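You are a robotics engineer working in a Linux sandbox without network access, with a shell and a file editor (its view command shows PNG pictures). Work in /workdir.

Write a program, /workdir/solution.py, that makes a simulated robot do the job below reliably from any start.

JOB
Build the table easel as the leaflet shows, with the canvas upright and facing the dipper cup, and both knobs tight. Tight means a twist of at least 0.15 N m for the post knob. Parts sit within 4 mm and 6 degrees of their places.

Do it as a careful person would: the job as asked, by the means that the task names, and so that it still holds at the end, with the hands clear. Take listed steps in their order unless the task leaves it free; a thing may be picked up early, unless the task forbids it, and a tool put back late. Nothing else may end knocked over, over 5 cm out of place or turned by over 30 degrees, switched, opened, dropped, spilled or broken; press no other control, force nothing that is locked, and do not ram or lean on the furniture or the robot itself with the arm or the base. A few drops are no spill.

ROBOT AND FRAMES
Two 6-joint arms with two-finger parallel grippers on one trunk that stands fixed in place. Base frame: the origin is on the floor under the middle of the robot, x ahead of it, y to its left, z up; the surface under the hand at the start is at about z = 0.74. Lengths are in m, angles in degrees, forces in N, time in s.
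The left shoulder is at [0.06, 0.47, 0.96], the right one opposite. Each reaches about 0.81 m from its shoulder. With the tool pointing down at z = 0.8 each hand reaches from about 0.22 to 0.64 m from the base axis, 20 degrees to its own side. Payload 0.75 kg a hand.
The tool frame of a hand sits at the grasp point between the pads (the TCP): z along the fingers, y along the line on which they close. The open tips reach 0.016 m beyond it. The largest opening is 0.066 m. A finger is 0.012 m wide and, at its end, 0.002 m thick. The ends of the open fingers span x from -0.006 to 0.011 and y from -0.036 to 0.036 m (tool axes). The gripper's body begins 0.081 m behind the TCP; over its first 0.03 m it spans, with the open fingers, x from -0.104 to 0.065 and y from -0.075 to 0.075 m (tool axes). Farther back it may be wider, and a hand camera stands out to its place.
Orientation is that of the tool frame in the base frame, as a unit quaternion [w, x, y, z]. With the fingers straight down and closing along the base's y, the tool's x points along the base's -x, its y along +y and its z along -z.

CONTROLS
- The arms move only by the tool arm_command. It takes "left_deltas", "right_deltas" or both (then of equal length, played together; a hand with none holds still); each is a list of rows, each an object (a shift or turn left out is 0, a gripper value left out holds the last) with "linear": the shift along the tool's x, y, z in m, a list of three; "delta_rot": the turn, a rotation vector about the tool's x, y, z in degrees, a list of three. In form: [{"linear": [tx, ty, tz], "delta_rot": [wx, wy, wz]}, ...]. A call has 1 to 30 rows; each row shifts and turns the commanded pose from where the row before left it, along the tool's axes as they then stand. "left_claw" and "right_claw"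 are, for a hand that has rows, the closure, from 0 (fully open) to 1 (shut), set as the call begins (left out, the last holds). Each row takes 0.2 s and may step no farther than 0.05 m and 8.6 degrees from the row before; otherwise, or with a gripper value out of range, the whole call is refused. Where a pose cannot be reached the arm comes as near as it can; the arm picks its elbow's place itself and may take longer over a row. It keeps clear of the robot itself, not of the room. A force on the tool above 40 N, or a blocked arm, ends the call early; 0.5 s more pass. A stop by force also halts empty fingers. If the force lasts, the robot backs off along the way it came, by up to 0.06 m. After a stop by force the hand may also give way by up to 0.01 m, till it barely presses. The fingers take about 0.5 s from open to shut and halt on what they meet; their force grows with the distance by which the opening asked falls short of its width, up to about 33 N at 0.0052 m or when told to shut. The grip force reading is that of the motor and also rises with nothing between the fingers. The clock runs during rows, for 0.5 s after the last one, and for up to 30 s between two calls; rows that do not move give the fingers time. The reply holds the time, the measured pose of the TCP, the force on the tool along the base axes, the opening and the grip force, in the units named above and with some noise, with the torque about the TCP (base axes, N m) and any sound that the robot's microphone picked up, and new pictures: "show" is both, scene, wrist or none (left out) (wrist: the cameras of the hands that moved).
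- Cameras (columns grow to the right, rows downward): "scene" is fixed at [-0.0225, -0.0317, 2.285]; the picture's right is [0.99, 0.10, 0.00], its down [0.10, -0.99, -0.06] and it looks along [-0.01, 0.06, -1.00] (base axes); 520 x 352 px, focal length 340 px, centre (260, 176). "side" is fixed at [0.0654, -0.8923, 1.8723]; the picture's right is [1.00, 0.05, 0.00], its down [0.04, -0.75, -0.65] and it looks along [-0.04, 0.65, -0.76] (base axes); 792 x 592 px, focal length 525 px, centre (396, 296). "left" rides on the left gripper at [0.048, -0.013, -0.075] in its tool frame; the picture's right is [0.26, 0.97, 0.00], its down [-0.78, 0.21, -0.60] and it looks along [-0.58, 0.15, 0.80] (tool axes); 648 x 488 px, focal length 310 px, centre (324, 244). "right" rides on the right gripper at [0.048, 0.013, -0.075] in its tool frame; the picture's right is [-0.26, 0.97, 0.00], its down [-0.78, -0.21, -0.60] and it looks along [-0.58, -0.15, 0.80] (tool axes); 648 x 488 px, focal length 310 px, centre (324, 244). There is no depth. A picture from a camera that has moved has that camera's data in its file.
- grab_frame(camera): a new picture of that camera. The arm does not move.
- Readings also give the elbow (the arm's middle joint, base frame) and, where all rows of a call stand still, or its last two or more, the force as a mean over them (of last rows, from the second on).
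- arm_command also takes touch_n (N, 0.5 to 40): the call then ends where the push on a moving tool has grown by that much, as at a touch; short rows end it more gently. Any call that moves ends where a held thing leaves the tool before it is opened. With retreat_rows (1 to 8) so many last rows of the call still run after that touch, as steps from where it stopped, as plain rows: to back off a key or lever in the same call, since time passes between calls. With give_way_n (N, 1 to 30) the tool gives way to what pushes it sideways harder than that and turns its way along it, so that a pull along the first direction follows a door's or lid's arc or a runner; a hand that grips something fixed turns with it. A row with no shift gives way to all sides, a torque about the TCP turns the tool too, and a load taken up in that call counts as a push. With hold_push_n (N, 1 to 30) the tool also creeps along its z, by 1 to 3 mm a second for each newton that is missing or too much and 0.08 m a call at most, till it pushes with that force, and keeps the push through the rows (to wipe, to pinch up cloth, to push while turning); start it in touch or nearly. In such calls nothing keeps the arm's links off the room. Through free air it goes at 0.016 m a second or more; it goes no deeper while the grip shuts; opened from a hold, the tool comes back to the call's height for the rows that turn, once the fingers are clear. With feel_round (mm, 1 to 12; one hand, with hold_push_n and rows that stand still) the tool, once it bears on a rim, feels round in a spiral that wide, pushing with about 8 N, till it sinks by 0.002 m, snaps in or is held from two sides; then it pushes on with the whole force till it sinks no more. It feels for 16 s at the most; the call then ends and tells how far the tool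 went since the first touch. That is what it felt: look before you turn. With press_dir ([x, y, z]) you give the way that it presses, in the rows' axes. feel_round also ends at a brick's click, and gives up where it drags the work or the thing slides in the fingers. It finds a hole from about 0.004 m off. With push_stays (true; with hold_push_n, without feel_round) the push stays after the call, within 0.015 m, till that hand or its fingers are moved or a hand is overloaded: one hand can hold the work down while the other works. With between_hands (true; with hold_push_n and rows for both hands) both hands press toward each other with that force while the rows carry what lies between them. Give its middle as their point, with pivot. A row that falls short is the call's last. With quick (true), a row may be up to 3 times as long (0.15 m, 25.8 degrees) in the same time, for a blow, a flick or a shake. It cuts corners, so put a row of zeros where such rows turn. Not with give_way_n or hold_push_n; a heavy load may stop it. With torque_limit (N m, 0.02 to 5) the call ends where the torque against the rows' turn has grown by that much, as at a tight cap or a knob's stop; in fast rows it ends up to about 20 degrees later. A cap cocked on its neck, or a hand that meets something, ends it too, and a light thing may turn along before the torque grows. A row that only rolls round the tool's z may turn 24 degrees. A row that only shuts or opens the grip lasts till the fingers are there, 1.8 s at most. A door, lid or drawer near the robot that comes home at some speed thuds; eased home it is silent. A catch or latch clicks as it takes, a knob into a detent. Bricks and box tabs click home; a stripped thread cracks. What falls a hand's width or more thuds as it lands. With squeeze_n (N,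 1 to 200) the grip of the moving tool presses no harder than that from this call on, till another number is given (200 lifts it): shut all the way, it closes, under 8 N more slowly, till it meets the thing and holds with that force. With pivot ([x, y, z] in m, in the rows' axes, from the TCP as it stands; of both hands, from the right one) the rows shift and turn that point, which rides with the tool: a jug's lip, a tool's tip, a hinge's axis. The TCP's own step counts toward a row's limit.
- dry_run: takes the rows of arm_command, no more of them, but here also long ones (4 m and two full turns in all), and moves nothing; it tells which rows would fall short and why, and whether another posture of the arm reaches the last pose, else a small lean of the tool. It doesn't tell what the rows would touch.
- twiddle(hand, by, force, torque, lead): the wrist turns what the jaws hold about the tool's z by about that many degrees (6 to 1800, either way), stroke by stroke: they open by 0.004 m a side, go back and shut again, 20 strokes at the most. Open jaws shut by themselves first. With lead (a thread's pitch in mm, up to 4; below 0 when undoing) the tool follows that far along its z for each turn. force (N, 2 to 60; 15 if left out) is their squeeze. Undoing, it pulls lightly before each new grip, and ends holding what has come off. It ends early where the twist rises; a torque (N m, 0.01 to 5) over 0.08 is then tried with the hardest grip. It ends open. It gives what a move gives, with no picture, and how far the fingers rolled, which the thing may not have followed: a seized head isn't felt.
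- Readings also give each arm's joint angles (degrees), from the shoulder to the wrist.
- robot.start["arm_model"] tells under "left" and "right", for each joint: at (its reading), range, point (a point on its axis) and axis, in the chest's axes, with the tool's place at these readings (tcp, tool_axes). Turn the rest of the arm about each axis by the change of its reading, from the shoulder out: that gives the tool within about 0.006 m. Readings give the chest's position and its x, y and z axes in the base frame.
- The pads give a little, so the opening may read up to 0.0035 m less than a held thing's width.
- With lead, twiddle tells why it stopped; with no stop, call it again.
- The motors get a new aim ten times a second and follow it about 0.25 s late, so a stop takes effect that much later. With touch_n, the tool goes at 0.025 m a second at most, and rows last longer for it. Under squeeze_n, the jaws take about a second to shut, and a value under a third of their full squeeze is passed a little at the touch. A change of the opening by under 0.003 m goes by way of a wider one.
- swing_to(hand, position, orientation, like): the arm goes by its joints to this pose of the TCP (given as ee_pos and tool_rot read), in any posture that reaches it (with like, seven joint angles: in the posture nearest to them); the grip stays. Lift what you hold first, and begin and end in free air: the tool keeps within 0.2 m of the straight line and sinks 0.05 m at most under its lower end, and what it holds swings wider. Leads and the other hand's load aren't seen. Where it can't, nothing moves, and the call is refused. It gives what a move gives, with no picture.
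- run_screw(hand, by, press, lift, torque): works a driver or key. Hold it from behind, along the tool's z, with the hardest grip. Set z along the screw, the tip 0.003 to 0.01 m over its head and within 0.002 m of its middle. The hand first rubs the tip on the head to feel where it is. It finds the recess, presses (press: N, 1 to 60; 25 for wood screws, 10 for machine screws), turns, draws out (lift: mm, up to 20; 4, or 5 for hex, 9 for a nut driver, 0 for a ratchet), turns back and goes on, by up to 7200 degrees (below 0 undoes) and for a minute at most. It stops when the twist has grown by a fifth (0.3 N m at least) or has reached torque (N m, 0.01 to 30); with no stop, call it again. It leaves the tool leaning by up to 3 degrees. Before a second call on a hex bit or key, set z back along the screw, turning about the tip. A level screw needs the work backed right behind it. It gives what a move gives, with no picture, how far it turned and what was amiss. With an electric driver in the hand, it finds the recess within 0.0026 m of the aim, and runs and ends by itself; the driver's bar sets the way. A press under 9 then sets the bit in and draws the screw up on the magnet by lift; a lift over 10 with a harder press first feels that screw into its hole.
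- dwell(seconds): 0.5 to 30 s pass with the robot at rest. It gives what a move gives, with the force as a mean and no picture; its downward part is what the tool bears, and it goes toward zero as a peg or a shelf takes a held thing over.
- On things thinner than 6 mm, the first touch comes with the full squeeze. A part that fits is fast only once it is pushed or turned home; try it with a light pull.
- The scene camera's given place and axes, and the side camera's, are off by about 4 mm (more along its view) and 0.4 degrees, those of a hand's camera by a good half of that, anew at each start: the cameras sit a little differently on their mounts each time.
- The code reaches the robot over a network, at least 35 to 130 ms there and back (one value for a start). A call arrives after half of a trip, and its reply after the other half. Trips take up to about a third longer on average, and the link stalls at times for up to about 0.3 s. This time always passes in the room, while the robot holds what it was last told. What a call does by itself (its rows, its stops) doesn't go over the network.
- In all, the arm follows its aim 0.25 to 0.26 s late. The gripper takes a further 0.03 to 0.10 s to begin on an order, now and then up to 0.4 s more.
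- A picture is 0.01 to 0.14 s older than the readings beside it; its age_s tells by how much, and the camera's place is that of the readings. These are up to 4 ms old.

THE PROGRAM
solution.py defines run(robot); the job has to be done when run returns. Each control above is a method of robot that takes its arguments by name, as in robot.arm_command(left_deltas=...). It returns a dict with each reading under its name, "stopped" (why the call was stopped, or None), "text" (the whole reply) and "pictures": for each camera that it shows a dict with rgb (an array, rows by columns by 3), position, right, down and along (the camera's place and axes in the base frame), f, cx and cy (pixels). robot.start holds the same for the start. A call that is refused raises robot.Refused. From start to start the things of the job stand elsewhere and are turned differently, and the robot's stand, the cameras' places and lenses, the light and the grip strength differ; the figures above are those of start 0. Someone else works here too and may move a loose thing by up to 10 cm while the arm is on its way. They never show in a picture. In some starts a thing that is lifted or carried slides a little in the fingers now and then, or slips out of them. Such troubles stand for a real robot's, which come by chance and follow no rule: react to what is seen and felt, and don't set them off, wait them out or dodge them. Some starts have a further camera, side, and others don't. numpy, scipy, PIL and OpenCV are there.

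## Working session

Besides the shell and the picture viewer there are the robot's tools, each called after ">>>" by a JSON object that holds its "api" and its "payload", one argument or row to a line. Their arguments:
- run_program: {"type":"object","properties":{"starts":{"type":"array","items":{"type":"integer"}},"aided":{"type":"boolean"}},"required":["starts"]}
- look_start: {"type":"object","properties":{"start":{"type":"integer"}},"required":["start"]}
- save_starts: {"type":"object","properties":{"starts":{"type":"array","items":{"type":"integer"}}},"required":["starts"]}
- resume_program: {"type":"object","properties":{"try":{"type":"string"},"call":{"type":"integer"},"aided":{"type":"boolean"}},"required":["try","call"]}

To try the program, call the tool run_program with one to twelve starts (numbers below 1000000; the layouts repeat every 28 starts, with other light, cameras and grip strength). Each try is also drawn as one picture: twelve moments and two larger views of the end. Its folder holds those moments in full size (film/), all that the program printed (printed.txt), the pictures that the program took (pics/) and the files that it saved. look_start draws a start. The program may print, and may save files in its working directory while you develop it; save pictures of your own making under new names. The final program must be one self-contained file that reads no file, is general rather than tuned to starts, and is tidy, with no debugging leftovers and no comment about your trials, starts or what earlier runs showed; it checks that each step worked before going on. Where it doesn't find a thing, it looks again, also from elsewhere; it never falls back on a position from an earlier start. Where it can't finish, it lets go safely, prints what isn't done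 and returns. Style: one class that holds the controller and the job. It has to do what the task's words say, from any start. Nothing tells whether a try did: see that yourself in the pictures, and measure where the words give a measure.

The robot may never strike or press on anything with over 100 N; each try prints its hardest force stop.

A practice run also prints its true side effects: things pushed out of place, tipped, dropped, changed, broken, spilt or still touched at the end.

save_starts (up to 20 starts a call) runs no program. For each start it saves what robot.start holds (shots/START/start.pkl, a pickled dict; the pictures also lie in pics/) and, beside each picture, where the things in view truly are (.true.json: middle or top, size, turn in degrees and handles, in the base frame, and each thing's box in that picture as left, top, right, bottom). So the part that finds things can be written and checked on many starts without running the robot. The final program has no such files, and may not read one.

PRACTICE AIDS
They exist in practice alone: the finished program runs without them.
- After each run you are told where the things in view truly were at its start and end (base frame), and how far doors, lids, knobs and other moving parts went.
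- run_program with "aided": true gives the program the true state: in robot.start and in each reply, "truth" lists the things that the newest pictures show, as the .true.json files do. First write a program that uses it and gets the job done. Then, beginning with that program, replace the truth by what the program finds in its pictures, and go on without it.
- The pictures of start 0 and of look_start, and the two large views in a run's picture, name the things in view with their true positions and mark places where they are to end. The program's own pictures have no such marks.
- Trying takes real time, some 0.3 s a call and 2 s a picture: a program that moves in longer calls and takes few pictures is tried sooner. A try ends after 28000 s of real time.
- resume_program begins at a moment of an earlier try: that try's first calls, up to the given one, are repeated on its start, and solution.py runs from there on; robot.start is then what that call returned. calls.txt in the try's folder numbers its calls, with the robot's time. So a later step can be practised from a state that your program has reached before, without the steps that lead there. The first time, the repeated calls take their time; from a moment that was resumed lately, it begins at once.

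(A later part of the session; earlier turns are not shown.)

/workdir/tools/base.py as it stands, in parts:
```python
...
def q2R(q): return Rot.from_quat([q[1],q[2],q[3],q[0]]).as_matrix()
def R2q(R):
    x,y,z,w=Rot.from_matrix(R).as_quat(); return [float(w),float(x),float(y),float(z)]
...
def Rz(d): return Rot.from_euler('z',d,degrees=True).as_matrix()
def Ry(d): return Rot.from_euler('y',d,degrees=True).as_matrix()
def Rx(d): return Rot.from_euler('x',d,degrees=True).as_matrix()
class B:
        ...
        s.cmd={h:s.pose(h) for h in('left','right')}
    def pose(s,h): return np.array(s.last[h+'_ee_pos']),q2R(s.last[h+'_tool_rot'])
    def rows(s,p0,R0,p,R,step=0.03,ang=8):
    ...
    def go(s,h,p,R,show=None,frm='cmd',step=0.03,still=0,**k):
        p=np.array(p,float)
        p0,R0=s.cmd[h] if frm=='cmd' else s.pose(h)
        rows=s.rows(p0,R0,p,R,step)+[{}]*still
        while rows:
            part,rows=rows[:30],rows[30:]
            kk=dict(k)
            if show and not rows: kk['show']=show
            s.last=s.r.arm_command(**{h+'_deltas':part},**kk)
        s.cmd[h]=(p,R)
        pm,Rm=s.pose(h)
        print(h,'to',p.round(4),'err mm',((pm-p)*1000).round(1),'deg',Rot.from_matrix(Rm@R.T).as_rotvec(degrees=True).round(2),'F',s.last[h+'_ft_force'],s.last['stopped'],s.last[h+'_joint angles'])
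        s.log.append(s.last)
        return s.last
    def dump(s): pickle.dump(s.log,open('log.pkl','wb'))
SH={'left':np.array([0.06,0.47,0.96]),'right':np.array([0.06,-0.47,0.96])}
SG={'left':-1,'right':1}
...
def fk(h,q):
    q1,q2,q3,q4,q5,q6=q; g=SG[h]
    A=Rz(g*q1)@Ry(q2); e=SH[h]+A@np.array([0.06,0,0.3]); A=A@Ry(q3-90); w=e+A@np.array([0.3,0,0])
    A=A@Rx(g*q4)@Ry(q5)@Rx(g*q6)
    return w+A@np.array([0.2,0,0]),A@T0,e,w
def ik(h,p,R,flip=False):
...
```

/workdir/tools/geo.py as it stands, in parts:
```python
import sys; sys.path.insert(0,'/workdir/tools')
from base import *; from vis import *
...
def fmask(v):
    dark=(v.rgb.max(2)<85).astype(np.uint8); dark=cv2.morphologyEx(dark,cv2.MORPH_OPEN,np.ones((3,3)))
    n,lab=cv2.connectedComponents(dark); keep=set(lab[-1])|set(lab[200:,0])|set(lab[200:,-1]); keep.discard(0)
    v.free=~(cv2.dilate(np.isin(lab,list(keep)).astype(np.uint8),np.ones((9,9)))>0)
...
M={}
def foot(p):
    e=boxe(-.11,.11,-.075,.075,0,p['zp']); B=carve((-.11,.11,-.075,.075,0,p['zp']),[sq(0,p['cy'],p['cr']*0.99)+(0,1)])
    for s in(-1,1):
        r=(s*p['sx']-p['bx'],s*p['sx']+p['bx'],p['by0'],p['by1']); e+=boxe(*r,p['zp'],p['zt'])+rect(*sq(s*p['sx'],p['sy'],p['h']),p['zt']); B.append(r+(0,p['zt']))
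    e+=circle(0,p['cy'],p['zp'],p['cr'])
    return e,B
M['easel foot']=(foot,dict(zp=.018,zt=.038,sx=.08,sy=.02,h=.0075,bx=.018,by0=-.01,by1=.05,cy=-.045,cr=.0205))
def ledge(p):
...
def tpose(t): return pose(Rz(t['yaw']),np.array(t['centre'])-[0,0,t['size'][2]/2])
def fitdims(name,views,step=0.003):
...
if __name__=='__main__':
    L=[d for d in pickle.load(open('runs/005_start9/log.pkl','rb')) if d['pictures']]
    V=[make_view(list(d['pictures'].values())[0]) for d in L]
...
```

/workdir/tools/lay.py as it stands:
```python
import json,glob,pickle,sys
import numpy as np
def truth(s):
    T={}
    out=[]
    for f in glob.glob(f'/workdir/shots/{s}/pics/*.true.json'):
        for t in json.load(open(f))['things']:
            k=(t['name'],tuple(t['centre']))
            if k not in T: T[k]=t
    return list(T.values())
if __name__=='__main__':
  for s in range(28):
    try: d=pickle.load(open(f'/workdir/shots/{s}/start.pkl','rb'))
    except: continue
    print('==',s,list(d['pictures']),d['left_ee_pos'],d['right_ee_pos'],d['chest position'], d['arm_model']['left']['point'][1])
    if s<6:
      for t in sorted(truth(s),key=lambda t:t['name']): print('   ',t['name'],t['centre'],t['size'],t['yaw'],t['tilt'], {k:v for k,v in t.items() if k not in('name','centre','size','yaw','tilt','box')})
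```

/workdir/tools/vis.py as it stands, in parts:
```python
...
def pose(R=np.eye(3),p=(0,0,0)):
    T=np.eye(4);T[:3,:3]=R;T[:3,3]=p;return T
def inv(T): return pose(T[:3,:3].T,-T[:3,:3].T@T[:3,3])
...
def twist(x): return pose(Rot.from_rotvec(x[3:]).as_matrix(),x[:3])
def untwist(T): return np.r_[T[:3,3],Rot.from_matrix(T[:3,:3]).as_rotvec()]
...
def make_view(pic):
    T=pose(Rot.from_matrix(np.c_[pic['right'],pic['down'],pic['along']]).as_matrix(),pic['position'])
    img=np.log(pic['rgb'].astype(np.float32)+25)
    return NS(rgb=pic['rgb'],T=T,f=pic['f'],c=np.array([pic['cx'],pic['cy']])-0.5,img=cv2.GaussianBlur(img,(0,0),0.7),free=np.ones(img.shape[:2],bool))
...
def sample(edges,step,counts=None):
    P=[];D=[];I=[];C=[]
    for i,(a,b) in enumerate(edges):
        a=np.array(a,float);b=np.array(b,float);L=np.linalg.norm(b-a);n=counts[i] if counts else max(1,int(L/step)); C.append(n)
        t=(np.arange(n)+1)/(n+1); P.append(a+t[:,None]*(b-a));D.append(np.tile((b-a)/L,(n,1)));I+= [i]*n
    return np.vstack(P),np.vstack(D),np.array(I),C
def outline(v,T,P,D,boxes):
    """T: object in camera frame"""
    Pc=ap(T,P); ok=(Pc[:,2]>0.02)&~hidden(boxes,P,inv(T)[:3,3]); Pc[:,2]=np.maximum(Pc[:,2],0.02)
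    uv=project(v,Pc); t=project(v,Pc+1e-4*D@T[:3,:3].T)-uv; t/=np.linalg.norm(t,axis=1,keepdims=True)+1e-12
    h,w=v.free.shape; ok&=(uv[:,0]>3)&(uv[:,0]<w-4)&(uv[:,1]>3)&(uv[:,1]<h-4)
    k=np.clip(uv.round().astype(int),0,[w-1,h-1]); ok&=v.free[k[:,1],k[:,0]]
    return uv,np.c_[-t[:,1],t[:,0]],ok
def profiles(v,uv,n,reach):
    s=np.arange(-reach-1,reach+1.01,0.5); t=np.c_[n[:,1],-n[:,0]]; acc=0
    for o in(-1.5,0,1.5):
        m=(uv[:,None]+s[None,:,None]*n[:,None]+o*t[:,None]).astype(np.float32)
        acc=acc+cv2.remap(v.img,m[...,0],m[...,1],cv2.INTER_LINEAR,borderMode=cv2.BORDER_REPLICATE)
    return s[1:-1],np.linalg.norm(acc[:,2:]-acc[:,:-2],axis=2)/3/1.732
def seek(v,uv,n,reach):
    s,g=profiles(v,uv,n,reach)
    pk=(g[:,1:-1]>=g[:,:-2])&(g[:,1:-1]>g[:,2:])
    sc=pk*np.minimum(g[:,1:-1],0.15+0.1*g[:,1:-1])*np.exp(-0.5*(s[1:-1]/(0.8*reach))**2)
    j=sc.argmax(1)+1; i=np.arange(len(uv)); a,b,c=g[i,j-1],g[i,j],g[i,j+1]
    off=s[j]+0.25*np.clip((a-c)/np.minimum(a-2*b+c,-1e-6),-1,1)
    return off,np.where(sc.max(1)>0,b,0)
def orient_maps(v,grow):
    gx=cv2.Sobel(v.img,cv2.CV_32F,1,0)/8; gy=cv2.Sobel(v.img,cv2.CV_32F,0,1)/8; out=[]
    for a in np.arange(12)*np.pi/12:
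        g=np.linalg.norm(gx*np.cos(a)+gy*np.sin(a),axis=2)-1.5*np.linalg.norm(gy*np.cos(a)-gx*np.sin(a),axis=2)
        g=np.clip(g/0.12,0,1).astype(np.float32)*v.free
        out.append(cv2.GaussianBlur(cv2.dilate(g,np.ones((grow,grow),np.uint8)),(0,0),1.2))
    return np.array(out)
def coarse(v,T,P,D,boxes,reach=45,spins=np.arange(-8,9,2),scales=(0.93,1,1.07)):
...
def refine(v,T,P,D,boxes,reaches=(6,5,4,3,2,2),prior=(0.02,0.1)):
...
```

```bash
cd /workdir; python3 - <<'E'
import re
s=open('tools/vis.py').read()
s=s.replace("img=np.log(pic['rgb'].astype(np.float32)+25)","img=pic['rgb'].astype(np.float32)")
s=s.replace("    return s[1:-1],np.linalg.norm(acc[:,2:]-acc[:,:-2],axis=2)/3/1.732","    return s[1:-1],np.linalg.norm(acc[:,2:]-acc[:,:-2],axis=2)/1.732/(acc.mean((1,2))[:,None]+75)")
s=s.replace("gx=cv2.Sobel(v.img,cv2.CV_32F,1,0)/8; gy=cv2.Sobel(v.img,cv2.CV_32F,0,1)/8; out=[]","lg=np.log(v.img+25); gx=cv2.Sobel(lg,cv2.CV_32F,1,0)/8; gy=cv2.Sobel(lg,cv2.CV_32F,0,1)/8; out=[]")
open('tools/vis.py','w').write(s)
E
cat > /tmp/k.py <<'E'
import sys; sys.path.insert(0,'/workdir/tools')
from geo import *
import geo
np.set_printoptions(suppress=True,linewidth=200)
L=[d for d in pickle.load(open('runs/007_start2/log.pkl','rb')) if d['pictures']]
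TT={t['name']:t for t in truth(2)}; Tf=tpose(TT['easel foot'])
p=dict(zp=.018,zt=.038,sx=.08,sy=.022,h=.0075,bx=.018,by0=-.008,by1=.052,cy=-.044,cr=.0203); M['easel foot']=(foot,p)
e,B=foot(p); P,D,I,C=sample(e,0.004); out=[]; good=[]
for i,d in enumerate(L):
    h=list(d['pictures'])[0]; v=make_view(d['pictures'][h]); fmask(v)
    T0=inv(v.T)@Tf; sc,T=coarse(v,T0,P,D,B,reach=60,scales=(0.95,1,1.05)); T,g,r=refine(v,T,P,D,B)
    ok=outline(v,T,P,D,B)[2]
    Tt=pose(q2R(d[h+'_tool_rot']),d[h+'_ee_pos']); Ttrue=Tf@inv(T)@inv(v.T)@Tt
    print(i,h,'%.2f %.2f %.2f'%(sc,g,r),ok.sum(),np.delete(d[h+'_joint angles'],2).round(0),((Ttrue-Tt)[:3,3]*1000).round(1),Rot.from_matrix(Ttrue[:3,:3]@Tt[:3,:3].T).as_rotvec(degrees=True).round(1))
    out.append((h,d[h+'_joint angles'],Tt,v.T,T,g,r,ok.sum()))
    if g>0.7 and ok.sum()>200: good.append((v,T))
pickle.dump(out,open('/tmp/k.pkl','wb'))
import io,contextlib
geo.coarse=lambda v,T,*a:(1,T)
f=io.StringIO()
with contextlib.redirect_stdout(f): fitdims('easel foot',good[::3],0.004)
print(f.getvalue().splitlines()[-1].replace('np.float64',''))
E
time python3 /tmp/k.py
```

```text
0 left 0.75 0.69 0.42 492 [ 45.  -4. 124.  -0.  45. -39.] [-0.5 -4.2  3.8] [-0.4 -0.7 -1.1]
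1 left 0.66 0.79 0.32 341 [ 44.  48.  42.  26. 119.  18.] [-4.9 -5.7 -1.7] [-1.1 -1.1 -0.4]
2 left 0.76 0.67 0.42 445 [ 54.  -0. 115.   2.  58. -16.] [-1.9 -8.3  8.7] [ 0.1  0.3 -0.7]
3 left 0.64 0.70 0.42 469 [ 66.  -2. 113.   6.  30. 113.] [ 4.2 -5.2 10.2] [-1.5  0.7 -1. ]
4 left 0.69 0.69 0.31 358 [ 38.  -3. 127.  80.  13. 116.] [0.9 0.1 1. ] [ 0.9 -1.6  0. ]
5 left 0.62 0.76 0.37 469 [ 58.  18.  87.  12.  54. 100.] [ 2.7 -4.3  4.8] [-1.8  0.  -0.9]
6 left 0.67 0.70 0.41 410 [ 67.   7. 102.   1.  70.  28.] [-3.5 -9.6  5.2] [-0.7  0.2 -0.7]
7 left 0.75 0.88 0.30 429 [48. 23. 72. 28. 84. 59.] [ 0.3 -5.3  1.2] [-1.3 -0.6 -0.5]
8 left 0.64 0.77 0.35 384 [48. 23. 72. 28. 84. 59.] [ 1.2 -5.4  1.7] [-1.3 -0.4 -0.4]
9 left 0.71 0.84 0.32 383 [48. 26. 70. 28. 85. 60.] [-0.2 -5.6  1.1] [-1.3 -0.7 -0.5]
10 left 0.78 0.89 0.32 379 [48. 24. 70. 28. 84. 60.] [-0.6 -5.1  1.4] [-1.3 -0.9 -0.4]
11 left 0.75 0.88 0.31 429 [48. 23. 72. 28. 84. 60.] [ 0.4 -5.3  1.5] [-1.3 -0.6 -0.5]
12 left 0.81 0.80 0.42 463 [ 59. -10. 113.  -0.  70.  -1.] [ -2.  -11.9  13.3] [ 0.4  0.4 -0.3]
13 left 0.77 0.93 0.36 442 [ 68.  42.  35.   2. 117.  55.] [-0.9 -1.5  4. ] [-2.3  0.6 -1. ]
14 left 0.78 0.92 0.38 432 [ 69.  48.  24.   1. 125.  50.] [-1.9 -0.9  2.8] [-2.4  0.6 -1. ]
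15 left 0.80 0.89 0.37 429 [61.  4. 96. -2. 82.  6.] [-1.7 -8.1  4.8] [-0.6 -0.  -0.9]
16 left 0.79 0.88 0.44 394 [ 40.  10. 108.  52.  39.  99.] [-0.1 -4.1  1.6] [ 0.1 -2.1 -0.2]
17 left 0.53 0.61 0.41 345 [ 45.   1. 116.  18.  26. 175.] [-1.2 -1.4  2.4] [-1.2 -2.2 -0.7]
18 left 0.54 0.66 0.40 340 [ 45.   1. 116.  18.  26. 175.] [-0.  -1.6  2.5] [-1.2 -1.9 -0.7]
19 left 0.63 0.72 0.40 332 [ 45.   1. 116.  18.  26. 175.] [-1.5 -2.1  2.6] [-1.  -2.3 -0.7]
20 left 0.72 0.83 0.41 320 [ 45.   1. 116.  18.  26. 175.] [-1.8 -2.1  2.8] [-1.  -2.4 -0.7]
21 left 0.60 0.69 0.41 335 [ 45.   1. 116.  18.  26. 176.] [-0.8 -1.6  2.5] [-1.  -2.2 -0.6]
22 left 0.61 0.69 0.40 355 [ 45.   1. 116.  19.  26. 175.] [-1.  -2.   2.6] [-1.  -2.1 -0.7]
23 left 0.58 0.66 0.39 359 [ 45.   1. 116.  20.  25. 175.] [-0.4 -1.7  2.7] [-1.  -2.1 -0.7]
24 left 0.62 0.72 0.39 350 [ 45.   1. 116.  19.  24. 176.] [-0.7 -2.2  3. ] [-0.8 -2.1 -0.7]
25 left 0.70 0.84 0.42 340 [ 44.   1. 117.  20.  24. 176.] [-1.4 -1.8  2.8] [-0.8 -2.3 -0.7]
26 left 0.74 0.83 0.44 311 [38. 48. 55. 46. 93. 62.] [-3.2 -5.3 -1. ] [-1.2 -1.7 -0.1]
27 left 0.80 0.87 0.36 302 [ 51.  57.  27.  21. 115.  56.] [-3.9 -5.7 -0.8] [-1.4 -0.6 -0.5]
28 left 0.73 0.69 0.53 470 [ 46.   6.  96.   2.  83. -36.] [10.1 -7.1  9.7] [ 0.2  2.1 -1. ]
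29 left 0.74 0.79 0.52 419 [ 75.  40.  59. -16. 105.  20.] [-3.7 -2.4  0.6] [-1.9  0.8 -1.5]
30 left 0.70 0.76 0.31 365 [  47.   -8.  132. -131.    4.  -26.] [-4.2 -3.5 -1.1] [ 0.6  0.5 -1.7]
31 left 0.64 0.66 0.42 350 [ 54.  31.  77.  -1.  80. -25.] [-2.  -4.2  0.3] [-1.5 -0.2 -1.2]
32 left 0.66 0.74 0.42 342 [ 53.  31.  77.  -1.  80. -25.] [-1.8 -4.   0.6] [-1.5 -0.2 -1.2]
33 left 0.64 0.66 0.38 346 [ 54.  34.  76.  -0.  80. -24.] [-2.3 -4.3  0.6] [-1.5 -0.2 -1.2]
34 left 0.64 0.73 0.44 336 [ 53.  30.  76.  -0.  80. -25.] [-2.1 -4.2  0.4] [-1.4 -0.3 -1.2]
35 left 0.63 0.60 0.39 354 [ 53.  30.  78.  -0.  80. -24.] [-2.6 -4.6  0.7] [-1.4 -0.4 -1.1]
36 right 0.74 0.79 0.38 434 [ 58.  19.  88.  -0.  69. -16.] [-4.7  9.4  3.7] [ 3.5  1.6 -1. ]
37 right 0.63 0.82 0.34 303 [ 43.  64.  20.  40. 102.  61.] [ 3.1  7.1 13.2] [ 5.  -0.7 -1.6]
38 right 0.75 0.76 0.38 388 [ 69.  16. 109.  -1.  14. 104.] [ 4.5  4.  11.6] [ 3.2  1.9 -1.9]
39 right 0.75 0.89 0.39 349 [48. 30. 66. 24. 91.  1.] [-2.2 10.1  6.3] [ 3.9  0.6 -1.4]
40 right 0.79 0.79 0.48 487 [ 62.  -2. 103.  -1.  73. -10.] [-5.4  9.2  8.1] [ 3.3  2.4 -0.5]
41 right 0.68 0.76 0.36 438 [65. 34. 72. -2. 71.  7.] [-3.5  9.5  5.4] [ 3.7  2.7 -0.9]
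42 right 0.67 0.68 0.33 329 [ 68.  63.  22. -34. 109. -58.] [-7.   3.8 -6.7] [2.9 2.2 0.9]
43 right 0.72 0.72 0.35 330 [ 68.  67.  14. -34. 113. -60.] [-5.2  6.9 -5.6] [2.7 2.1 1.1]
44 right 0.61 0.74 0.37 313 [ 68.  67.  14. -34. 114. -59.] [ -5.    5.3 -10.8] [1.5 2.7 1.3]
45 right 0.67 0.76 0.37 327 [ 68.  68.  13. -34. 114. -58.] [-3.4  8.6 -6.1] [2.4 2.2 1.4]
46 right 0.69 0.75 0.35 317 [ 68.  69.  13. -33. 115. -58.] [-3.3  8.8 -4.7] [2.8 2.2 1.2]
47 right 0.69 0.78 0.37 314 [ 68.  67.  13. -33. 116. -57.] [ -4.8   4.8 -13.4] [0.7 3.  1.4]
48 right 0.77 0.70 0.47 460 [62. 19. 98. -3. 55. -4.] [-4.4  8.7  6. ] [ 3.1  1.9 -1.3]
49 right 0.72 0.87 0.40 350 [ 71.  50.  26.   4. 106.  53.] [-3.3 11.   4.9] [3.4 2.7 0.2]
50 right 0.70 0.86 0.34 380 [ 56.  32.  62.  -7.  88. -59.] [-9.5  7.7  1.5] [ 3.5  0.5 -0.1]
51 right 0.79 0.80 0.39 482 [ 66.  -6. 112.  -2.  61.   7.] [-6.5  9.7  8. ] [ 3.2  2.2 -0.9]
52 right 0.79 0.83 0.44 461 [ 76.  22.  76.  -6.  58. 109.] [-1.8  8.   7.3] [ 3.2  2.5 -0.4]
53 right 0.85 0.76 0.47 475 [ 85.  43.  70. -50.  94. -18.] [-5.7  4.4 -4.2] [ 0.7  5.  -0.6]
54 right 0.75 0.84 0.47 410 [ 77.  27.  83. -14.  45. 111.] [-2.1  6.4  6.9] [ 3.2  2.6 -0.5]
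55 right 0.69 0.81 0.34 407 [ 53.   6. 115.  15.   5. 175.] [ 0.9 -2.9  8.2] [ 2.7 -1.1 -2.5]
56 right 0.72 0.84 0.35 407 [ 51.   6. 115.  21.   3. 176.] [ 0.9 -4.2  8.6] [ 2.5 -1.4 -2.8]
57 right 0.76 0.84 0.42 434 [ 47.   1. 121.  29.   2. 176.] [ 1.  -6.7  8.5] [ 2.2 -1.5 -3.1]
58 right 0.78 0.82 0.39 434 [ 47.   1. 120.  29.   1. 176.] [ 1.3 -6.4  8.5] [ 2.2 -1.4 -3.1]
59 right 0.77 0.85 0.42 434 [ 48.   2. 119.  29.   2. 176.] [ 1.1 -6.7  8.2] [ 2.2 -1.4 -3.1]
60 right 0.77 0.83 0.40 434 [ 48.   2. 119.  30.   0. 176.] [ 1.6 -7.   8.4] [ 2.2 -1.3 -3.1]
61 right 0.73 0.88 0.36 429 [ 87.  47.  49. 117. -84.  68.] [  1.  -15.6  -3.3] [-1.1  3.8 -2.9]
62 right 0.64 0.84 0.34 374 [  83.   55.   32.  129. -104.   96.] [ -6.3 -11.5  -3.6] [-1.4  4.2 -2.1]
63 right 0.70 0.81 0.36 389 [ 75.  11. 117.  79. -18.  60.] [11.9 -8.2  6.1] [ 0.4  1.2 -4.1]
64 right 0.63 0.81 0.40 321 [ 73.  61.  32. 134. -76.  49.] [ -5.2 -14.7  -5.1] [-0.8  3.4 -2.2]
65 right 0.68 0.77 0.37 389 [ 82.  18. 116.  70. -37.  81.] [ 11.9 -10.5   6.9] [ 0.6  1.  -4.3]
66 right 0.65 0.77 0.37 335 [ 59.  21.  99. 152. -27.  81.] [ -8.1 -11.8  -3.9] [-0.9  1.5 -2.6]
67 right 0.70 0.81 0.39 426 [ 60.  35.  70. 174. -72. 159.] [-13.1  -5.    1.3] [-0.6  4.  -1. ]
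68 right 0.71 0.77 0.36 427 [ 60.  36.  68. 174. -73. 162.] [-13.   -5.    1.4] [-0.6  4.  -0.9]
69 right 0.67 0.77 0.39 424 [ 60.  36.  71. 174. -72. 163.] [-12.7  -4.8   2.2] [-0.7  4.2 -1.1]
70 right 0.71 0.80 0.40 426 [ 60.  35.  71. 174. -73. 165.] [-12.8  -5.    2. ] [-0.6  4.1 -1. ]
71 right 0.72 0.78 0.38 425 [ 61.  35.  71. 174. -73. 166.] [-12.6  -4.8   1.9] [-0.7  4.1 -1. ]
easel foot {'zp': (16.32), 'zt': (33.86), 'sx': (80.17), 'sy': (22.29), 'h': (7.27), 'bx': (17.74), 'by0': (-7.41), 'by1': (51.55), 'cy': (-43.9), 'cr': (20.27)}
real	1m24.079s
user	1m26.244s
sys	0m3.846s
```

```bash
cd /workdir; cat > /tmp/k2.py <<'E'
import sys; sys.path.insert(0,'/workdir/tools')
from geo import *
np.set_printoptions(suppress=True,linewidth=200)
import time
L=[d for d in pickle.load(open('runs/007_start2/log.pkl','rb')) if d['pictures']]
K=pickle.load(open('/tmp/k.pkl','rb'))
p=dict(zp=.020,zt=.038,sx=.08,sy=.022,h=.0075,bx=.018,by0=-.008,by1=.052,cy=-.044,cr=.0203)
e,B=foot(p); e=e[4:]; P,D,I,C=sample(e,0.004); out=[]
for d,k in zip(L,K):
    h=k[0]; v=make_view(d['pictures'][h]); fmask(v)
    T,g,r=refine(v,k[4]@pose(p=(0,0,-0.003)),P,D,B,reaches=(4,3,2,2,2))
    uv,n,ok=outline(v,T,P,D,B); off,gr=seek(v,uv[ok],n[ok],2); m=(gr>0.05)&(abs(off)<1.2)
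    out.append(dict(h=h,q=np.delete(k[1],2),Tt=k[2],Tc=k[3],T=T,P=P[ok][m],goal=(uv[ok]+off[:,None]*n[ok])[m],n=n[ok][m],g=g,r=r,F=d[h+'_ft_force']))
print(np.mean([o['g'] for o in out]),np.mean([o['r'] for o in out]))
pickle.dump(out,open('/tmp/k2.pkl','wb'))
E
python3 /tmp/k2.py
cat > /tmp/k3.py <<'E'
import sys; sys.path.insert(0,'/workdir/tools')
from geo import *
np.set_printoptions(suppress=True,linewidth=200)
O=pickle.load(open('/tmp/k2.pkl','rb'))
Tf0=tpose({t['name']:t for t in truth(2)}['easel foot'])
def chain(h,q):
    g=SG[h]; A1=Rz(g*q[0]);A2=A1@Ry(q[1]); e=SH[h]+A2@[0.06,0,0.3]; A3=A2@Ry(q[2]-90); w=e+A3@[0.3,0,0]; A4=A3@Rx(g*q[3]);A5=A4@Ry(q[4]);A6=A5@Rx(g*q[5])
    ax=np.array([g*A1[:,2],A2[:,1],A3[:,1],g*A4[:,0],A5[:,1],g*A6[:,0]]); pt=np.array([SH[h],SH[h],e,w,w,w])
    return ax,pt,A6@T0
def grav(h,q):
    ax,pt,R=chain(h,q); w=pt[3]
    ms=[(0.8,pt[1]+0.7*(pt[2]-pt[1]),1),(0.75,pt[2]+0.55*(w-pt[2]),2),(0.65,w+R@[-0.012,0,0.075],5)]
    return np.array([sum(ax[j]@np.cross(c-pt[j],[0,0,-9.81*m]) for m,c,l in ms if j<=l) for j in range(6)])
for o in O:
    o['ax'],o['pt'],_=chain(o['h'],o['q']); o['g']=grav(o['h'],o['q'])
    # information matrix of the PnP
    T=o['T'];P=o['P'];Pc=ap(T,P);nn=o['n'];a=np.c_[nn,-(nn*Pc[:,:2]).sum(1)/Pc[:,2]]*309.7/Pc[:,2:];a=a@T[:3,:3];J=np.c_[a,np.cross(P,a)]
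    Cv=np.linalg.inv(J.T@J/len(P)*20/0.4**2); o['W']=np.linalg.cholesky(np.linalg.inv(Cv+np.diag([2e-4]*3+[1e-3]*3)**2)).T
def pred(o,x,Tf,mode):
    dq=x[:6]+x[6:12]*o['g']*('c' in mode)+x[18:24]*np.tanh(o['g']/0.05)*('b' in mode)
    E=np.eye(4)
    for j in range(6):
        R=Rot.from_rotvec(o['ax'][j]*np.radians(dq[j])).as_matrix(); E=E@pose(R,o['pt'][j]-R@o['pt'][j])
    if 't' in mode: E=pose(p=SH[o['h']])@twist(x[24:30]*[1e-3,1e-3,1e-3,.0175,.0175,.0175])@pose(p=-SH[o['h']])@E
    return inv(E@o['Tc']@twist(x[12:18]*[1e-3,1e-3,1e-3,.0175,.0175,.0175]))@Tf
sig=np.r_[[3]*6,[1,1,1,3,3,3],[2,2,2,.3,.3,.3],[1]*6,[3,3,3,1,1,1]]
for mode in('','c','cb','cbt'):
    def res(x):
        Tf=Tf0@twist(np.array([x[60]*1e-3,x[61]*1e-3,0,0,0,x[62]*.0175]))
        r=[x[:30]/sig,x[30:60]/sig,x[60:]/0.3]
        for o in O: r.append(o['W']@untwist(inv(o['T'])@pred(o,x[:30] if o['h']=='left' else x[30:60],Tf,mode)))
        return np.concatenate(r)
    s=least_squares(res,np.zeros(63),loss='soft_l1',max_nfev=8); x=s.x
    print(mode,'cost',s.cost,x[60:].round(2)); print(x[:30].reshape(5,6).round(2)); print(x[30:60].reshape(5,6).round(2))
    Tf=Tf0@twist(np.array([x[60]*1e-3,x[61]*1e-3,0,0,0,x[62]*.0175]))
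    E=np.array([untwist(inv(o['T'])@pred(o,x[:30] if o['h']=='left' else x[30:60],Tf,mode)) for o in O])*[1e3,1e3,1e3,57.3,57.3,57.3]
    print('rms',np.sqrt((E**2).mean(0)).round(2),'med',np.median(abs(E),0).round(2))
for i,(o,e) in enumerate(zip(O,E)):
    if abs(e).max()>1.5: print(i,o['q'].round(0),o['g'].round(2),e.round(1))
E
time python3 /tmp/k3.py
```

```text
0.838004020376097 0.31797092146137174
 cost 1018.8793515178786 [-0.16  0.26  0.28]
[[ 0.44 -0.23 -0.1  -0.09 -0.92 -0.11]
 [ 0.    0.    0.    0.   -0.    0.  ]
 [-0.07 -0.14 -0.11  0.35 -0.34 -0.05]
 [-0.    0.   -0.    0.   -0.   -0.  ]
 [ 0.   -0.   -0.    0.    0.   -0.  ]]
[[-0.18 -0.28  0.23  2.62 -2.32 -0.08]
 [ 0.   -0.    0.   -0.   -0.   -0.  ]
 [ 0.23 -0.   -0.17  0.02  0.79  0.23]
 [-0.   -0.    0.   -0.    0.    0.  ]
 [ 0.    0.   -0.    0.    0.   -0.  ]]
rms [2.23 1.25 2.28 0.52 0.47 0.18] med [1.47 0.62 0.91 0.41 0.26 0.13]
c cost 3776.766983383208 [-0.01  0.08  0.24]
[[ 0.36 -0.04 -0.07  0.12 -0.31 -0.23]
 [-0.    0.03 -0.24  0.01 -0.03  0.  ]
 [-0.08 -0.04 -0.02  0.16 -0.47  0.03]
 [ 0.    0.   -0.   -0.    0.    0.  ]
 [ 0.   -0.   -0.    0.    0.    0.  ]]
[[ 0.36 -0.06 -0.1   0.69 -0.83 -0.03]
 [ 0.    0.1  -0.32  0.08 -0.07  0.  ]
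 [ 0.09  0.01 -0.01 -0.05  0.46  0.2 ]
 [-0.    0.    0.   -0.    0.    0.  ]
 [-0.    0.    0.    0.    0.    0.  ]]
rms [7.46 6.   3.86 1.51 1.   1.06] med [1.35 1.73 1.19 1.03 0.59 0.36]
cb cost 3670.421449176512 [-0.01  0.08  0.23]
[[ 0.37 -0.04 -0.06  0.13 -0.3  -0.23]
 [ 0.    0.05 -0.22  0.01 -0.03  0.  ]
 [-0.09 -0.04 -0.02  0.15 -0.48  0.02]
 [ 0.   -0.04 -0.06  0.06 -0.07  0.05]
 [-0.    0.    0.   -0.    0.   -0.  ]]
[[ 0.36 -0.05 -0.09  0.66 -0.79 -0.02]
 [-0.    0.11 -0.27  0.07 -0.06  0.  ]
 [ 0.08  0.01 -0.01 -0.06  0.42  0.19]
 [-0.   -0.05 -0.09  0.33 -0.15  0.01]
 [-0.   -0.   -0.   -0.    0.    0.  ]]
rms [7.51 5.61 3.95 1.44 1.04 1.04] med [1.3  1.35 1.34 1.03 0.55 0.4 ]
cbt cost 4841.895494507504 [-0.01  0.03  0.13]
[[ 0.23 -0.01 -0.08  0.07 -0.2  -0.17]
 [-0.    0.02 -0.27  0.01 -0.01  0.  ]
 [-0.05 -0.01 -0.    0.06 -0.3   0.04]
 [-0.   -0.01 -0.08  0.01 -0.04  0.01]
 [-0.01 -0.02 -0.   -0.02  0.04 -0.23]]
[[ 0.18 -0.03 -0.1   0.33 -0.44  0.  ]
 [-0.    0.12 -0.32  0.04 -0.04 -0.  ]
 [ 0.04  0.   -0.   -0.01  0.19  0.1 ]
 [-0.   -0.03 -0.1   0.17 -0.1  -0.  ]
 [-0.02  0.02 -0.    0.08  0.13  0.18]]
rms [9.07 7.43 4.58 1.64 1.23 1.29] med [2.69 2.55 1.93 1.07 0.61 0.49]
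0 [ 45.  -4. 124.  -0.  45. -39.] [ 0.    3.66  2.88 -0.04  0.18 -0.01] [-1.7 -2.6 -1.5  0.4 -0.  -0.2]
1 [ 44.  48.  42.  26. 119.  18.] [ 0.    8.02  2.96 -0.18 -0.15  0.02] [ 0.7 -0.7 -2.   1.   0.1  0.3]
2 [ 54.  -0. 115.   2.  58. -16.] [ 0.    4.11  2.97 -0.03  0.13 -0.  ] [-0.7 -2.6 -1.   0.2 -0.2 -0.2]
4 [ 38.  -3. 127.  80.  13. 116.] [ 0.    3.8   2.93 -0.11 -0.02 -0.03] [-9.8 -0.  -5.5  0.4  0.9  0.5]
6 [ 67.   7. 102.   1.  70.  28.] [0.   4.87 3.03 0.03 0.07 0.  ] [ 0.7 -2.  -0.5 -0.  -0.1 -0. ]
7 [48. 23. 72. 28. 84. 59.] [ 0.    6.5   3.16 -0.16  0.03  0.02] [-0.5  0.  -2.2  0.4 -0.   0.3]
8 [48. 23. 72. 28. 84. 59.] [ 0.    6.48  3.17 -0.16  0.04  0.02] [-0.4 -0.1 -2.2  0.2  0.   0.3]
9 [48. 26. 70. 28. 85. 60.] [ 0.    6.71  3.15 -0.16  0.02  0.02] [-0.1 -0.1 -2.   0.4  0.   0.3]
10 [48. 24. 70. 28. 84. 60.] [ 0.    6.56  3.17 -0.16  0.04  0.02] [-0.5  0.2 -1.8  0.6 -0.   0.3]
11 [48. 23. 72. 28. 84. 60.] [ 0.    6.48  3.17 -0.16  0.04  0.02] [-0.4  0.1 -2.1  0.4 -0.   0.3]
13 [ 68.  42.  35.   2. 117.  55.] [ 0.    7.66  2.98  0.04 -0.07 -0.01] [ 2.9  0.1 -0.9  0.1 -0.8 -0. ]
14 [ 69.  48.  24.   1. 125.  50.] [ 0.    7.94  2.88  0.05 -0.1  -0.02] [ 3.2  0.1 -1.2  0.2 -0.8 -0. ]
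16 [ 40.  10. 108.  52.  39.  99.] [ 0.    5.12  2.98 -0.17  0.06  0.  ] [-4.5  0.9 -2.7  0.7  0.5  0.4]
17 [ 45.   1. 116.  18.  26. 175.] [ 0.    4.26  3.04 -0.07  0.21 -0.02] [-2.4  1.3 -1.6  1.2  0.   0. ]
18 [ 45.   1. 116.  18.  26. 175.] [ 0.    4.26  3.04 -0.07  0.21 -0.02] [-2.5  1.3 -1.6  1.2  0.  -0. ]
19 [ 45.   1. 116.  18.  26. 175.] [ 0.    4.26  3.04 -0.07  0.21 -0.02] [-2.5  1.3 -1.5  1.3  0.   0. ]
20 [ 45.   1. 116.  18.  26. 175.] [ 0.    4.26  3.04 -0.07  0.21 -0.02] [-2.7  1.6 -1.3  1.2  0.1  0. ]
21 [ 45.   1. 116.  18.  26. 176.] [ 0.    4.26  3.04 -0.07  0.22 -0.02] [-2.8  1.5 -1.6  1.2  0.   0. ]
22 [ 45.   1. 116.  19.  26. 175.] [ 0.    4.26  3.04 -0.08  0.22 -0.02] [-2.7  1.3 -1.6  1.2  0.   0. ]
23 [ 45.   1. 116.  20.  25. 175.] [ 0.    4.25  3.03 -0.07  0.22 -0.02] [-2.8  1.5 -1.5  1.1  0.1 -0. ]
24 [ 45.   1. 116.  19.  24. 176.] [ 0.    4.24  3.03 -0.07  0.22 -0.02] [-3.   1.3 -1.4  1.2  0.1 -0. ]
25 [ 44.   1. 117.  20.  24. 176.] [ 0.    4.24  3.02 -0.08  0.22 -0.02] [-3.3  1.3 -1.4  1.1  0.1  0. ]
26 [38. 48. 55. 46. 93. 62.] [ 0.    8.03  2.96 -0.29 -0.11  0.01] [ 0.5 -0.4 -2.3  0.3  0.3  0.5]
27 [ 51.  57.  27.  21. 115.  56.] [ 0.    8.45  3.   -0.11 -0.1  -0.  ] [ 1.9 -0.8 -1.9  0.7 -0.5  0.2]
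28 [ 46.   6.  96.   2.  83. -36.] [ 0.    4.81  3.09 -0.06  0.02  0.01] [-1.8 -1.1 -1.8  0.3 -0.1 -0.1]
29 [ 75.  40.  59. -16. 105.  20.] [ 0.    7.54  2.98  0.16 -0.12 -0.03] [ 1.9 -1.3 -1.6 -0.1 -0.8 -0.5]
30 [  47.   -8.  132. -131.    4.  -26.] [ 0.    3.35  2.97 -0.   -0.25 -0.02] [ -3.3 -13.4  -7.2  -1.1   0.5  -1. ]
31 [ 54.  31.  77.  -1.  80. -25.] [ 0.    6.93  2.96 -0.02 -0.    0.  ] [-0.8 -1.8 -1.7  0.5 -0.2 -0.2]
32 [ 53.  31.  77.  -1.  80. -25.] [ 0.    6.91  2.98 -0.03  0.    0.  ] [-1.1 -1.8 -1.5  0.5 -0.2 -0.2]
33 [ 54.  34.  76.  -0.  80. -24.] [ 0.    7.08  2.93 -0.03 -0.01  0.01] [-0.7 -2.  -1.2  0.5 -0.2 -0.2]
34 [ 53.  30.  76.  -0.  80. -25.] [ 0.    6.93  3.02 -0.03  0.01  0.  ] [-1.  -1.8 -1.8  0.6 -0.2 -0.2]
35 [ 53.  30.  78.  -0.  80. -24.] [ 0.    6.9   2.98 -0.03  0.    0.  ] [-0.8 -2.  -1.4  0.4 -0.2 -0.2]
36 [ 58.  19.  88.  -0.  69. -16.] [ 0.    6.08  3.07 -0.02  0.1  -0.  ] [-5.2 -9.1  7.3 -1.9  2.  -1.2]
37 [ 43.  64.  20.  40. 102.  61.] [ 0.    8.78  3.09 -0.26  0.    0.02] [-16.4   3.1  21.2  -1.1   4.4  -1.4]
38 [ 69.  16. 109.  -1.  14. 104.] [0.   5.53 2.88 0.06 0.3  0.05] [ 2.4  1.8  4.8 -1.6  1.4 -1.9]
39 [48. 30. 66. 24. 91.  1.] [ 0.    7.02  3.12 -0.2   0.01  0.03] [-12.5  -6.6  13.   -1.8   2.7  -1.5]
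40 [ 62.  -2. 103.  -1.  73. -10.] [ 0.    4.14  3.19 -0.01  0.12 -0.  ] [ -5.4 -15.1   4.2  -2.2   1.4  -0.8]
41 [65. 34. 72. -2. 71.  7.] [ 0.    7.3   3.11  0.03  0.1  -0.  ] [-4.  -8.   4.7 -2.2  1.8 -1. ]
42 [ 68.  63.  22. -34. 109. -58.] [ 0.    8.7   3.04  0.2  -0.06 -0.01] [-2.7 -9.6  2.  -2.5  1.7  0.5]
43 [ 68.  67.  14. -34. 113. -60.] [ 0.    8.76  3.    0.2  -0.05 -0.01] [-5.9 -8.3  3.1 -2.4  1.5  0.6]
44 [ 68.  67.  14. -34. 114. -59.] [ 0.    8.77  3.    0.2  -0.06 -0.01] [-0.9 -8.7 -3.3 -2.8  0.2  0.8]
45 [ 68.  68.  13. -34. 114. -58.] [ 0.    8.77  2.99  0.19 -0.06 -0.01] [-7.2 -7.2  2.3 -2.5  1.2  1. ]
46 [ 68.  69.  13. -33. 115. -58.] [ 0.    8.79  2.99  0.19 -0.07 -0.01] [-8.2 -6.8  4.1 -2.6  1.5  0.8]
47 [ 68.  67.  13. -33. 116. -57.] [ 0.    8.75  2.99  0.19 -0.06 -0.01] [ 2.  -9.2 -6.9 -2.9 -0.7  1. ]
48 [62. 19. 98. -3. 55. -4.] [ 0.    5.92  2.92  0.01  0.14 -0.  ] [-1.8 -5.7  6.4 -1.8  1.8 -1.5]
49 [ 71.  50.  26.   4. 106.  53.] [0.   8.21 3.07 0.03 0.03 0.  ] [-10.8 -12.7   1.9  -2.7   1.9   0.1]
50 [ 56.  32.  62.  -7.  88. -59.] [ 0.    7.17  3.13 -0.01  0.02 -0.  ] [ -7.3 -11.7   8.8  -2.    2.4  -0.3]
51 [ 66.  -6. 112.  -2.  61.   7.] [0.   3.74 3.18 0.02 0.18 0.  ] [ -2.9 -11.9   2.   -2.1   1.3  -1.1]
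52 [ 76.  22.  76.  -6.  58. 109.] [0.   6.5  3.27 0.11 0.17 0.03] [ -3.9 -10.3  -1.4  -2.6   1.4  -0.5]
53 [ 85.  43.  70. -50.  94. -18.] [ 0.    7.58  2.79  0.32 -0.16 -0.04] [  4.6 -10.5  -8.7  -3.5  -0.1  -0.5]
54 [ 77.  27.  83. -14.  45. 111.] [0.   6.78 3.13 0.15 0.17 0.04] [-0.5 -6.6 -0.4 -2.6  1.4 -0.8]
55 [ 53.   6. 115.  15.   5. 175.] [ 0.    4.77  3.04 -0.02  0.33 -0.01] [ 0.8  6.3  7.1 -0.7  1.8 -2.3]
56 [ 51.   6. 115.  21.   3. 176.] [ 0.    4.77  3.03 -0.03  0.32 -0.02] [ 1.2  8.1  6.9 -0.6  1.8 -2.6]
57 [ 47.   1. 121.  29.   2. 176.] [ 0.    4.27  3.03 -0.03  0.31 -0.03] [ 2.5 10.8  6.3 -0.5  1.6 -2.9]
58 [ 47.   1. 120.  29.   1. 176.] [ 0.    4.31  3.05 -0.03  0.31 -0.03] [ 2.1 10.5  6.1 -0.6  1.5 -2.9]
59 [ 48.   2. 119.  29.   2. 176.] [ 0.    4.37  3.04 -0.03  0.31 -0.03] [ 2.7 10.3  5.9 -0.5  1.6 -2.9]
60 [ 48.   2. 119.  30.   0. 176.] [ 0.    4.37  3.05 -0.03  0.31 -0.03] [ 2.8 10.4  6.  -0.6  1.5 -2.9]
61 [ 87.  47.  49. 117. -84.  68.] [0.   8.1  3.1  0.39 0.04 0.03] [29.3 -4.2 -4.  -2.2 -1.9 -2.4]
62 [  83.   55.   32.  129. -104.   96.] [0.   8.43 3.03 0.31 0.05 0.  ] [24.8 -9.7 -3.5 -2.7 -2.  -1.9]
63 [ 75.  11. 117.  79. -18.  60.] [0.   5.03 2.82 0.16 0.18 0.05] [19.9 13.9  0.  -0.6 -0.6 -3.5]
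64 [ 73.  61.  32. 134. -76.  49.] [ 0.    8.77  3.16  0.3  -0.01  0.03] [20.9 -5.5  2.3 -2.5 -1.3 -1.9]
65 [ 82.  18. 116.  70. -37.  81.] [0.   5.38 2.55 0.22 0.3  0.05] [21.2 16.1  2.3 -0.5 -0.4 -3.7]
66 [ 59.  21.  99. 152. -27.  81.] [ 0.    6.09  2.93  0.04 -0.2  -0.03] [21.8 -2.4 -4.2 -1.7 -1.6 -2.4]
67 [ 60.  35.  70. 174. -72. 159.] [ 0.    7.36  3.11  0.02 -0.09 -0.01] [ 17.5 -14.5   1.1  -2.9  -1.5  -1.2]
68 [ 60.  36.  68. 174. -73. 162.] [ 0.    7.47  3.12  0.02 -0.09 -0.01] [ 17.4 -14.6   1.5  -3.   -1.5  -1.1]
69 [ 60.  36.  71. 174. -72. 163.] [ 0.    7.4   3.07  0.02 -0.08 -0.01] [ 17.2 -13.5   1.4  -3.   -1.5  -1.2]
70 [ 60.  35.  71. 174. -73. 165.] [ 0.    7.36  3.09  0.02 -0.08 -0.01] [ 17.6 -14.    1.1  -3.   -1.5  -1.2]
71 [ 61.  35.  71. 174. -73. 166.] [ 0.    7.32  3.1   0.02 -0.09 -0.01] [ 17.9 -14.1   0.6  -3.   -1.6  -1.2]
real	1m1.522s
user	1m4.523s
sys	0m0.149s
```

```bash
cd /workdir; python3 - <<'E'
s=open('/tmp/k3.py').read()
i=s.index("for mode in(")
s=s[:i]+'''
def solve(mode):
    x=np.zeros(63)
    def ro(o,x):
        Tf=Tf0@twist(np.array([x[60]*1e-3,x[61]*1e-3,0,0,0,x[62]*.0175]))
        return untwist(inv(o['T'])@pred(o,x[:30] if o['h']=='left' else x[30:60],Tf,mode))
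    S=np.r_[sig,sig,[.3]*3]
    for it in range(2):
        R=np.array([ro(o,x) for o in O]); J=np.zeros((len(O),6,63))
        for i,o in enumerate(O):
            for k in list(range(30) if o['h']=='left' else range(30,60))+[60,61,62]:
                d=x.copy(); d[k]+=0.01; J[i,:,k]=(ro(o,d)-R[i])/0.01
        W=np.array([o['W'] for o in O]); r=np.einsum('nij,nj->ni',W,R); Jw=W@J; w=np.ones(len(O)); 
        for k in range(8):
            H=np.einsum('n,nij,nik->jk',w,Jw,Jw)+np.diag(1/S**2); dx=-np.linalg.solve(H,np.einsum('n,nij,ni->j',w,Jw,r)+x/S**2)
            c=((r+Jw@dx)**2).sum(1); w=1/(1+c/20)
        x=x+dx
    E=np.array([ro(o,x) for o in O])*[1e3,1e3,1e3,57.3,57.3,57.3]
    print(mode,'med chi2',np.median(c).round(1),x[60:].round(2)); print(np.hstack([x[:30].reshape(5,6),x[30:60].reshape(5,6)]).round(2))
    print('rms',np.sqrt((E**2).mean(0)).round(2),'med',np.median(abs(E),0).round(2))
    return E,c
for mode in('c','cb','cbt'): E,c=solve(mode)
for i,(o,e) in enumerate(zip(O,E)):
    if c[i]>20: print(i,o['q'].round(0),o['g'].round(2),e.round(1))
'''
open('/tmp/k3.py','w').write(s)
E
time python3 /tmp/k3.py
```

```text
c med chi2 3.4 [-0.46  1.23  0.32]
[[ 0.49 -0.98  0.83 -0.16 -1.3  -0.28 -0.44 -0.98  0.43  2.99 -2.31 -0.69]
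 [ 0.    0.06 -0.18  0.73 -0.07  3.02  0.    0.05  0.02  0.4   0.04  1.82]
 [-1.32 -1.27  1.1   0.17 -0.16 -0.08  1.53  0.51 -0.64  0.12  0.22  0.12]
 [ 0.    0.    0.    0.    0.    0.    0.    0.    0.    0.    0.    0.  ]
 [ 0.    0.    0.    0.    0.    0.    0.    0.    0.    0.    0.    0.  ]]
rms [1.39 0.71 1.58 0.33 0.38 0.09] med [0.22 0.18 0.25 0.24 0.11 0.04]
cb med chi2 3.2 [-0.43  1.19  0.32]
[[ 0.5  -0.89  0.73 -0.16 -1.3  -0.27 -0.44 -0.89  0.34  3.   -2.31 -0.7 ]
 [ 0.    0.06 -0.17  0.69  0.01  0.27  0.    0.05  0.04  0.3   0.19  2.14]
 [-1.35 -1.25  1.14  0.18 -0.16 -0.08  1.51  0.48 -0.68  0.12  0.22  0.12]
 [ 0.   -0.1   0.08  0.01 -0.02  0.17  0.   -0.1   0.04  0.03 -0.03 -0.04]
 [ 0.    0.    0.    0.    0.    0.    0.    0.    0.    0.    0.    0.  ]]
rms [1.38 0.7  1.58 0.32 0.38 0.09] med [0.23 0.19 0.24 0.23 0.1  0.04]
cbt med chi2 1.8 [-0.03  0.1   0.24]
[[ 0.16 -1.42  0.28 -0.29 -1.29 -0.61 -0.86 -0.73  0.21  2.92 -2.29 -1.12]
 [ 0.    0.03 -0.1   0.13  0.    0.24  0.    0.02 -0.03  0.02  0.17  0.38]
 [-1.5  -1.55  1.41  0.12  0.01  0.06  1.63  0.23  1.48  0.16  0.02 -0.03]
 [ 0.   -0.16  0.03 -0.04 -0.    0.06  0.   -0.08  0.02  0.04  0.01 -0.01]
 [-4.08 -0.31  0.39  0.58  0.82 -0.02 -6.2  -0.17  2.34 -0.06  0.56 -0.1 ]]
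rms [1.23 0.72 1.59 0.27 0.36 0.08] med [0.16 0.12 0.17 0.14 0.08 0.04]
37 [ 43.  64.  20.  40. 102.  61.] [ 0.    8.78  3.09 -0.26  0.    0.02] [-3.5  4.9  5.   0.6  1.  -0.1]
42 [ 68.  63.  22. -34. 109. -58.] [ 0.    8.7   3.04  0.2  -0.06 -0.01] [ 1.5 -1.8 -1.1 -0.   0.2 -0.3]
43 [ 68.  67.  14. -34. 113. -60.] [ 0.    8.76  3.    0.2  -0.05 -0.01] [-1.1 -1.1 -0.2  0.  -0.  -0.3]
44 [ 68.  67.  14. -34. 114. -59.] [ 0.    8.77  3.    0.2  -0.06 -0.01] [ 4.2 -1.5 -6.6 -0.4 -1.4 -0.1]
45 [ 68.  68.  13. -34. 114. -58.] [ 0.    8.77  2.99  0.19 -0.06 -0.01] [-2.1 -0.  -1.1 -0.1 -0.4 -0. ]
46 [ 68.  69.  13. -33. 115. -58.] [ 0.    8.79  2.99  0.19 -0.07 -0.01] [-3.3  0.1  0.7 -0.1 -0.1 -0.1]
47 [ 68.  67.  13. -33. 116. -57.] [ 0.    8.75  2.99  0.19 -0.06 -0.01] [  7.5  -1.8 -10.3  -0.5  -2.3   0. ]
real	0m8.013s
user	0m7.996s
sys	0m0.189s
```

```bash
cd /workdir
cat tools/base.py > solution.py; cat >> solution.py <<'E'
def run(robot):
    fr=[]; Q={}
    def rec(tag,d,h): fr.append((tag,h,Q[h].copy(),{k:v for k,v in d.items() if k not in('pictures','truth')}))
    def swing(h,q):
        p,R=fk(h,q)[:2]; Q[h]=np.array(q,float)
        d=robot.swing_to(hand=h,position=p.tolist(),orientation=R2q(R),like=[float(x) for x in np.insert(Q[h],2,0)]); rec('swing',d,h); return d
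    def jm(h,q,n=1,still=0,tag='m',**k):
        rows=[]; p0,R0=fk(h,Q[h])[:2]
        for i in range(1,n+1):
            p,R=fk(h,Q[h]+(q-Q[h])*i/n)[:2]
            rows.append({'linear':(R0.T@(p-p0)).tolist(),'delta_rot':Rot.from_matrix(R0.T@R).as_rotvec(degrees=True).tolist()}); p0,R0=p,R
        Q[h]=np.array(q,float); d=robot.arm_command(**{h+'_deltas':rows+[{}]*still},**k); rec(tag,d,h); return d
    swing('left',[10,-20,100,0,95,0])
    for h,q0 in(('right',[58,25,60,10,80,30]),('right',[40,5,110,-20,40,-30]),('left',[58,35,65,10,50,30])):
        if h=='left': swing('right',[10,-20,100,0,95,0])
        q0=np.array(q0,float); swing(h,q0)
        for i in range(2): rec('dwell',robot.dwell(seconds=3),h)
        sg=np.array([1,1,-1,1,1,1.])
        for s in [1]*8+[-1]*14+[1]*14: jm(h,Q[h]+s*0.2*sg,tag='tri')
        for i in range(2): rec('dwell',robot.dwell(seconds=3),h)
        for a,n in((-4,1),(4,1),(-4,4),(4,4),(-4,12),(4,12),(-12,4),(12,4)):
            jm(h,Q[h]+a*sg*[1,0.5,0.7,1,1,1],n,tag='step%d/%d'%(a,n)); rec('dwell',robot.dwell(seconds=1),h)
    pickle.dump(fr,open('fr.pkl','wb'))
E
cat > /tmp/f.py <<'E'
import sys,glob; sys.path.insert(0,'/workdir/tools')
from base import *
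fr=pickle.load(open(sorted(glob.glob('runs/*/fr.pkl'))[-1],'rb'))
np.set_printoptions(suppress=True,linewidth=200)
for i,(tag,h,qc,d) in enumerate(fr):
    if tag=='tri' and i%3: continue
    q=np.delete(d[h+'_joint angles'],2); q=(q+ik(h,np.array(d[h+'_ee_pos']),q2R(d[h+'_tool_rot'])))/2
    print(tag,h[0],d['time'],qc[1].round(1),' '.join('%5.2f'%x for x in q-qc),d[h+'_ft_force'] if tag in('swing','tri') else '')
E
```

```text
(no output)
```

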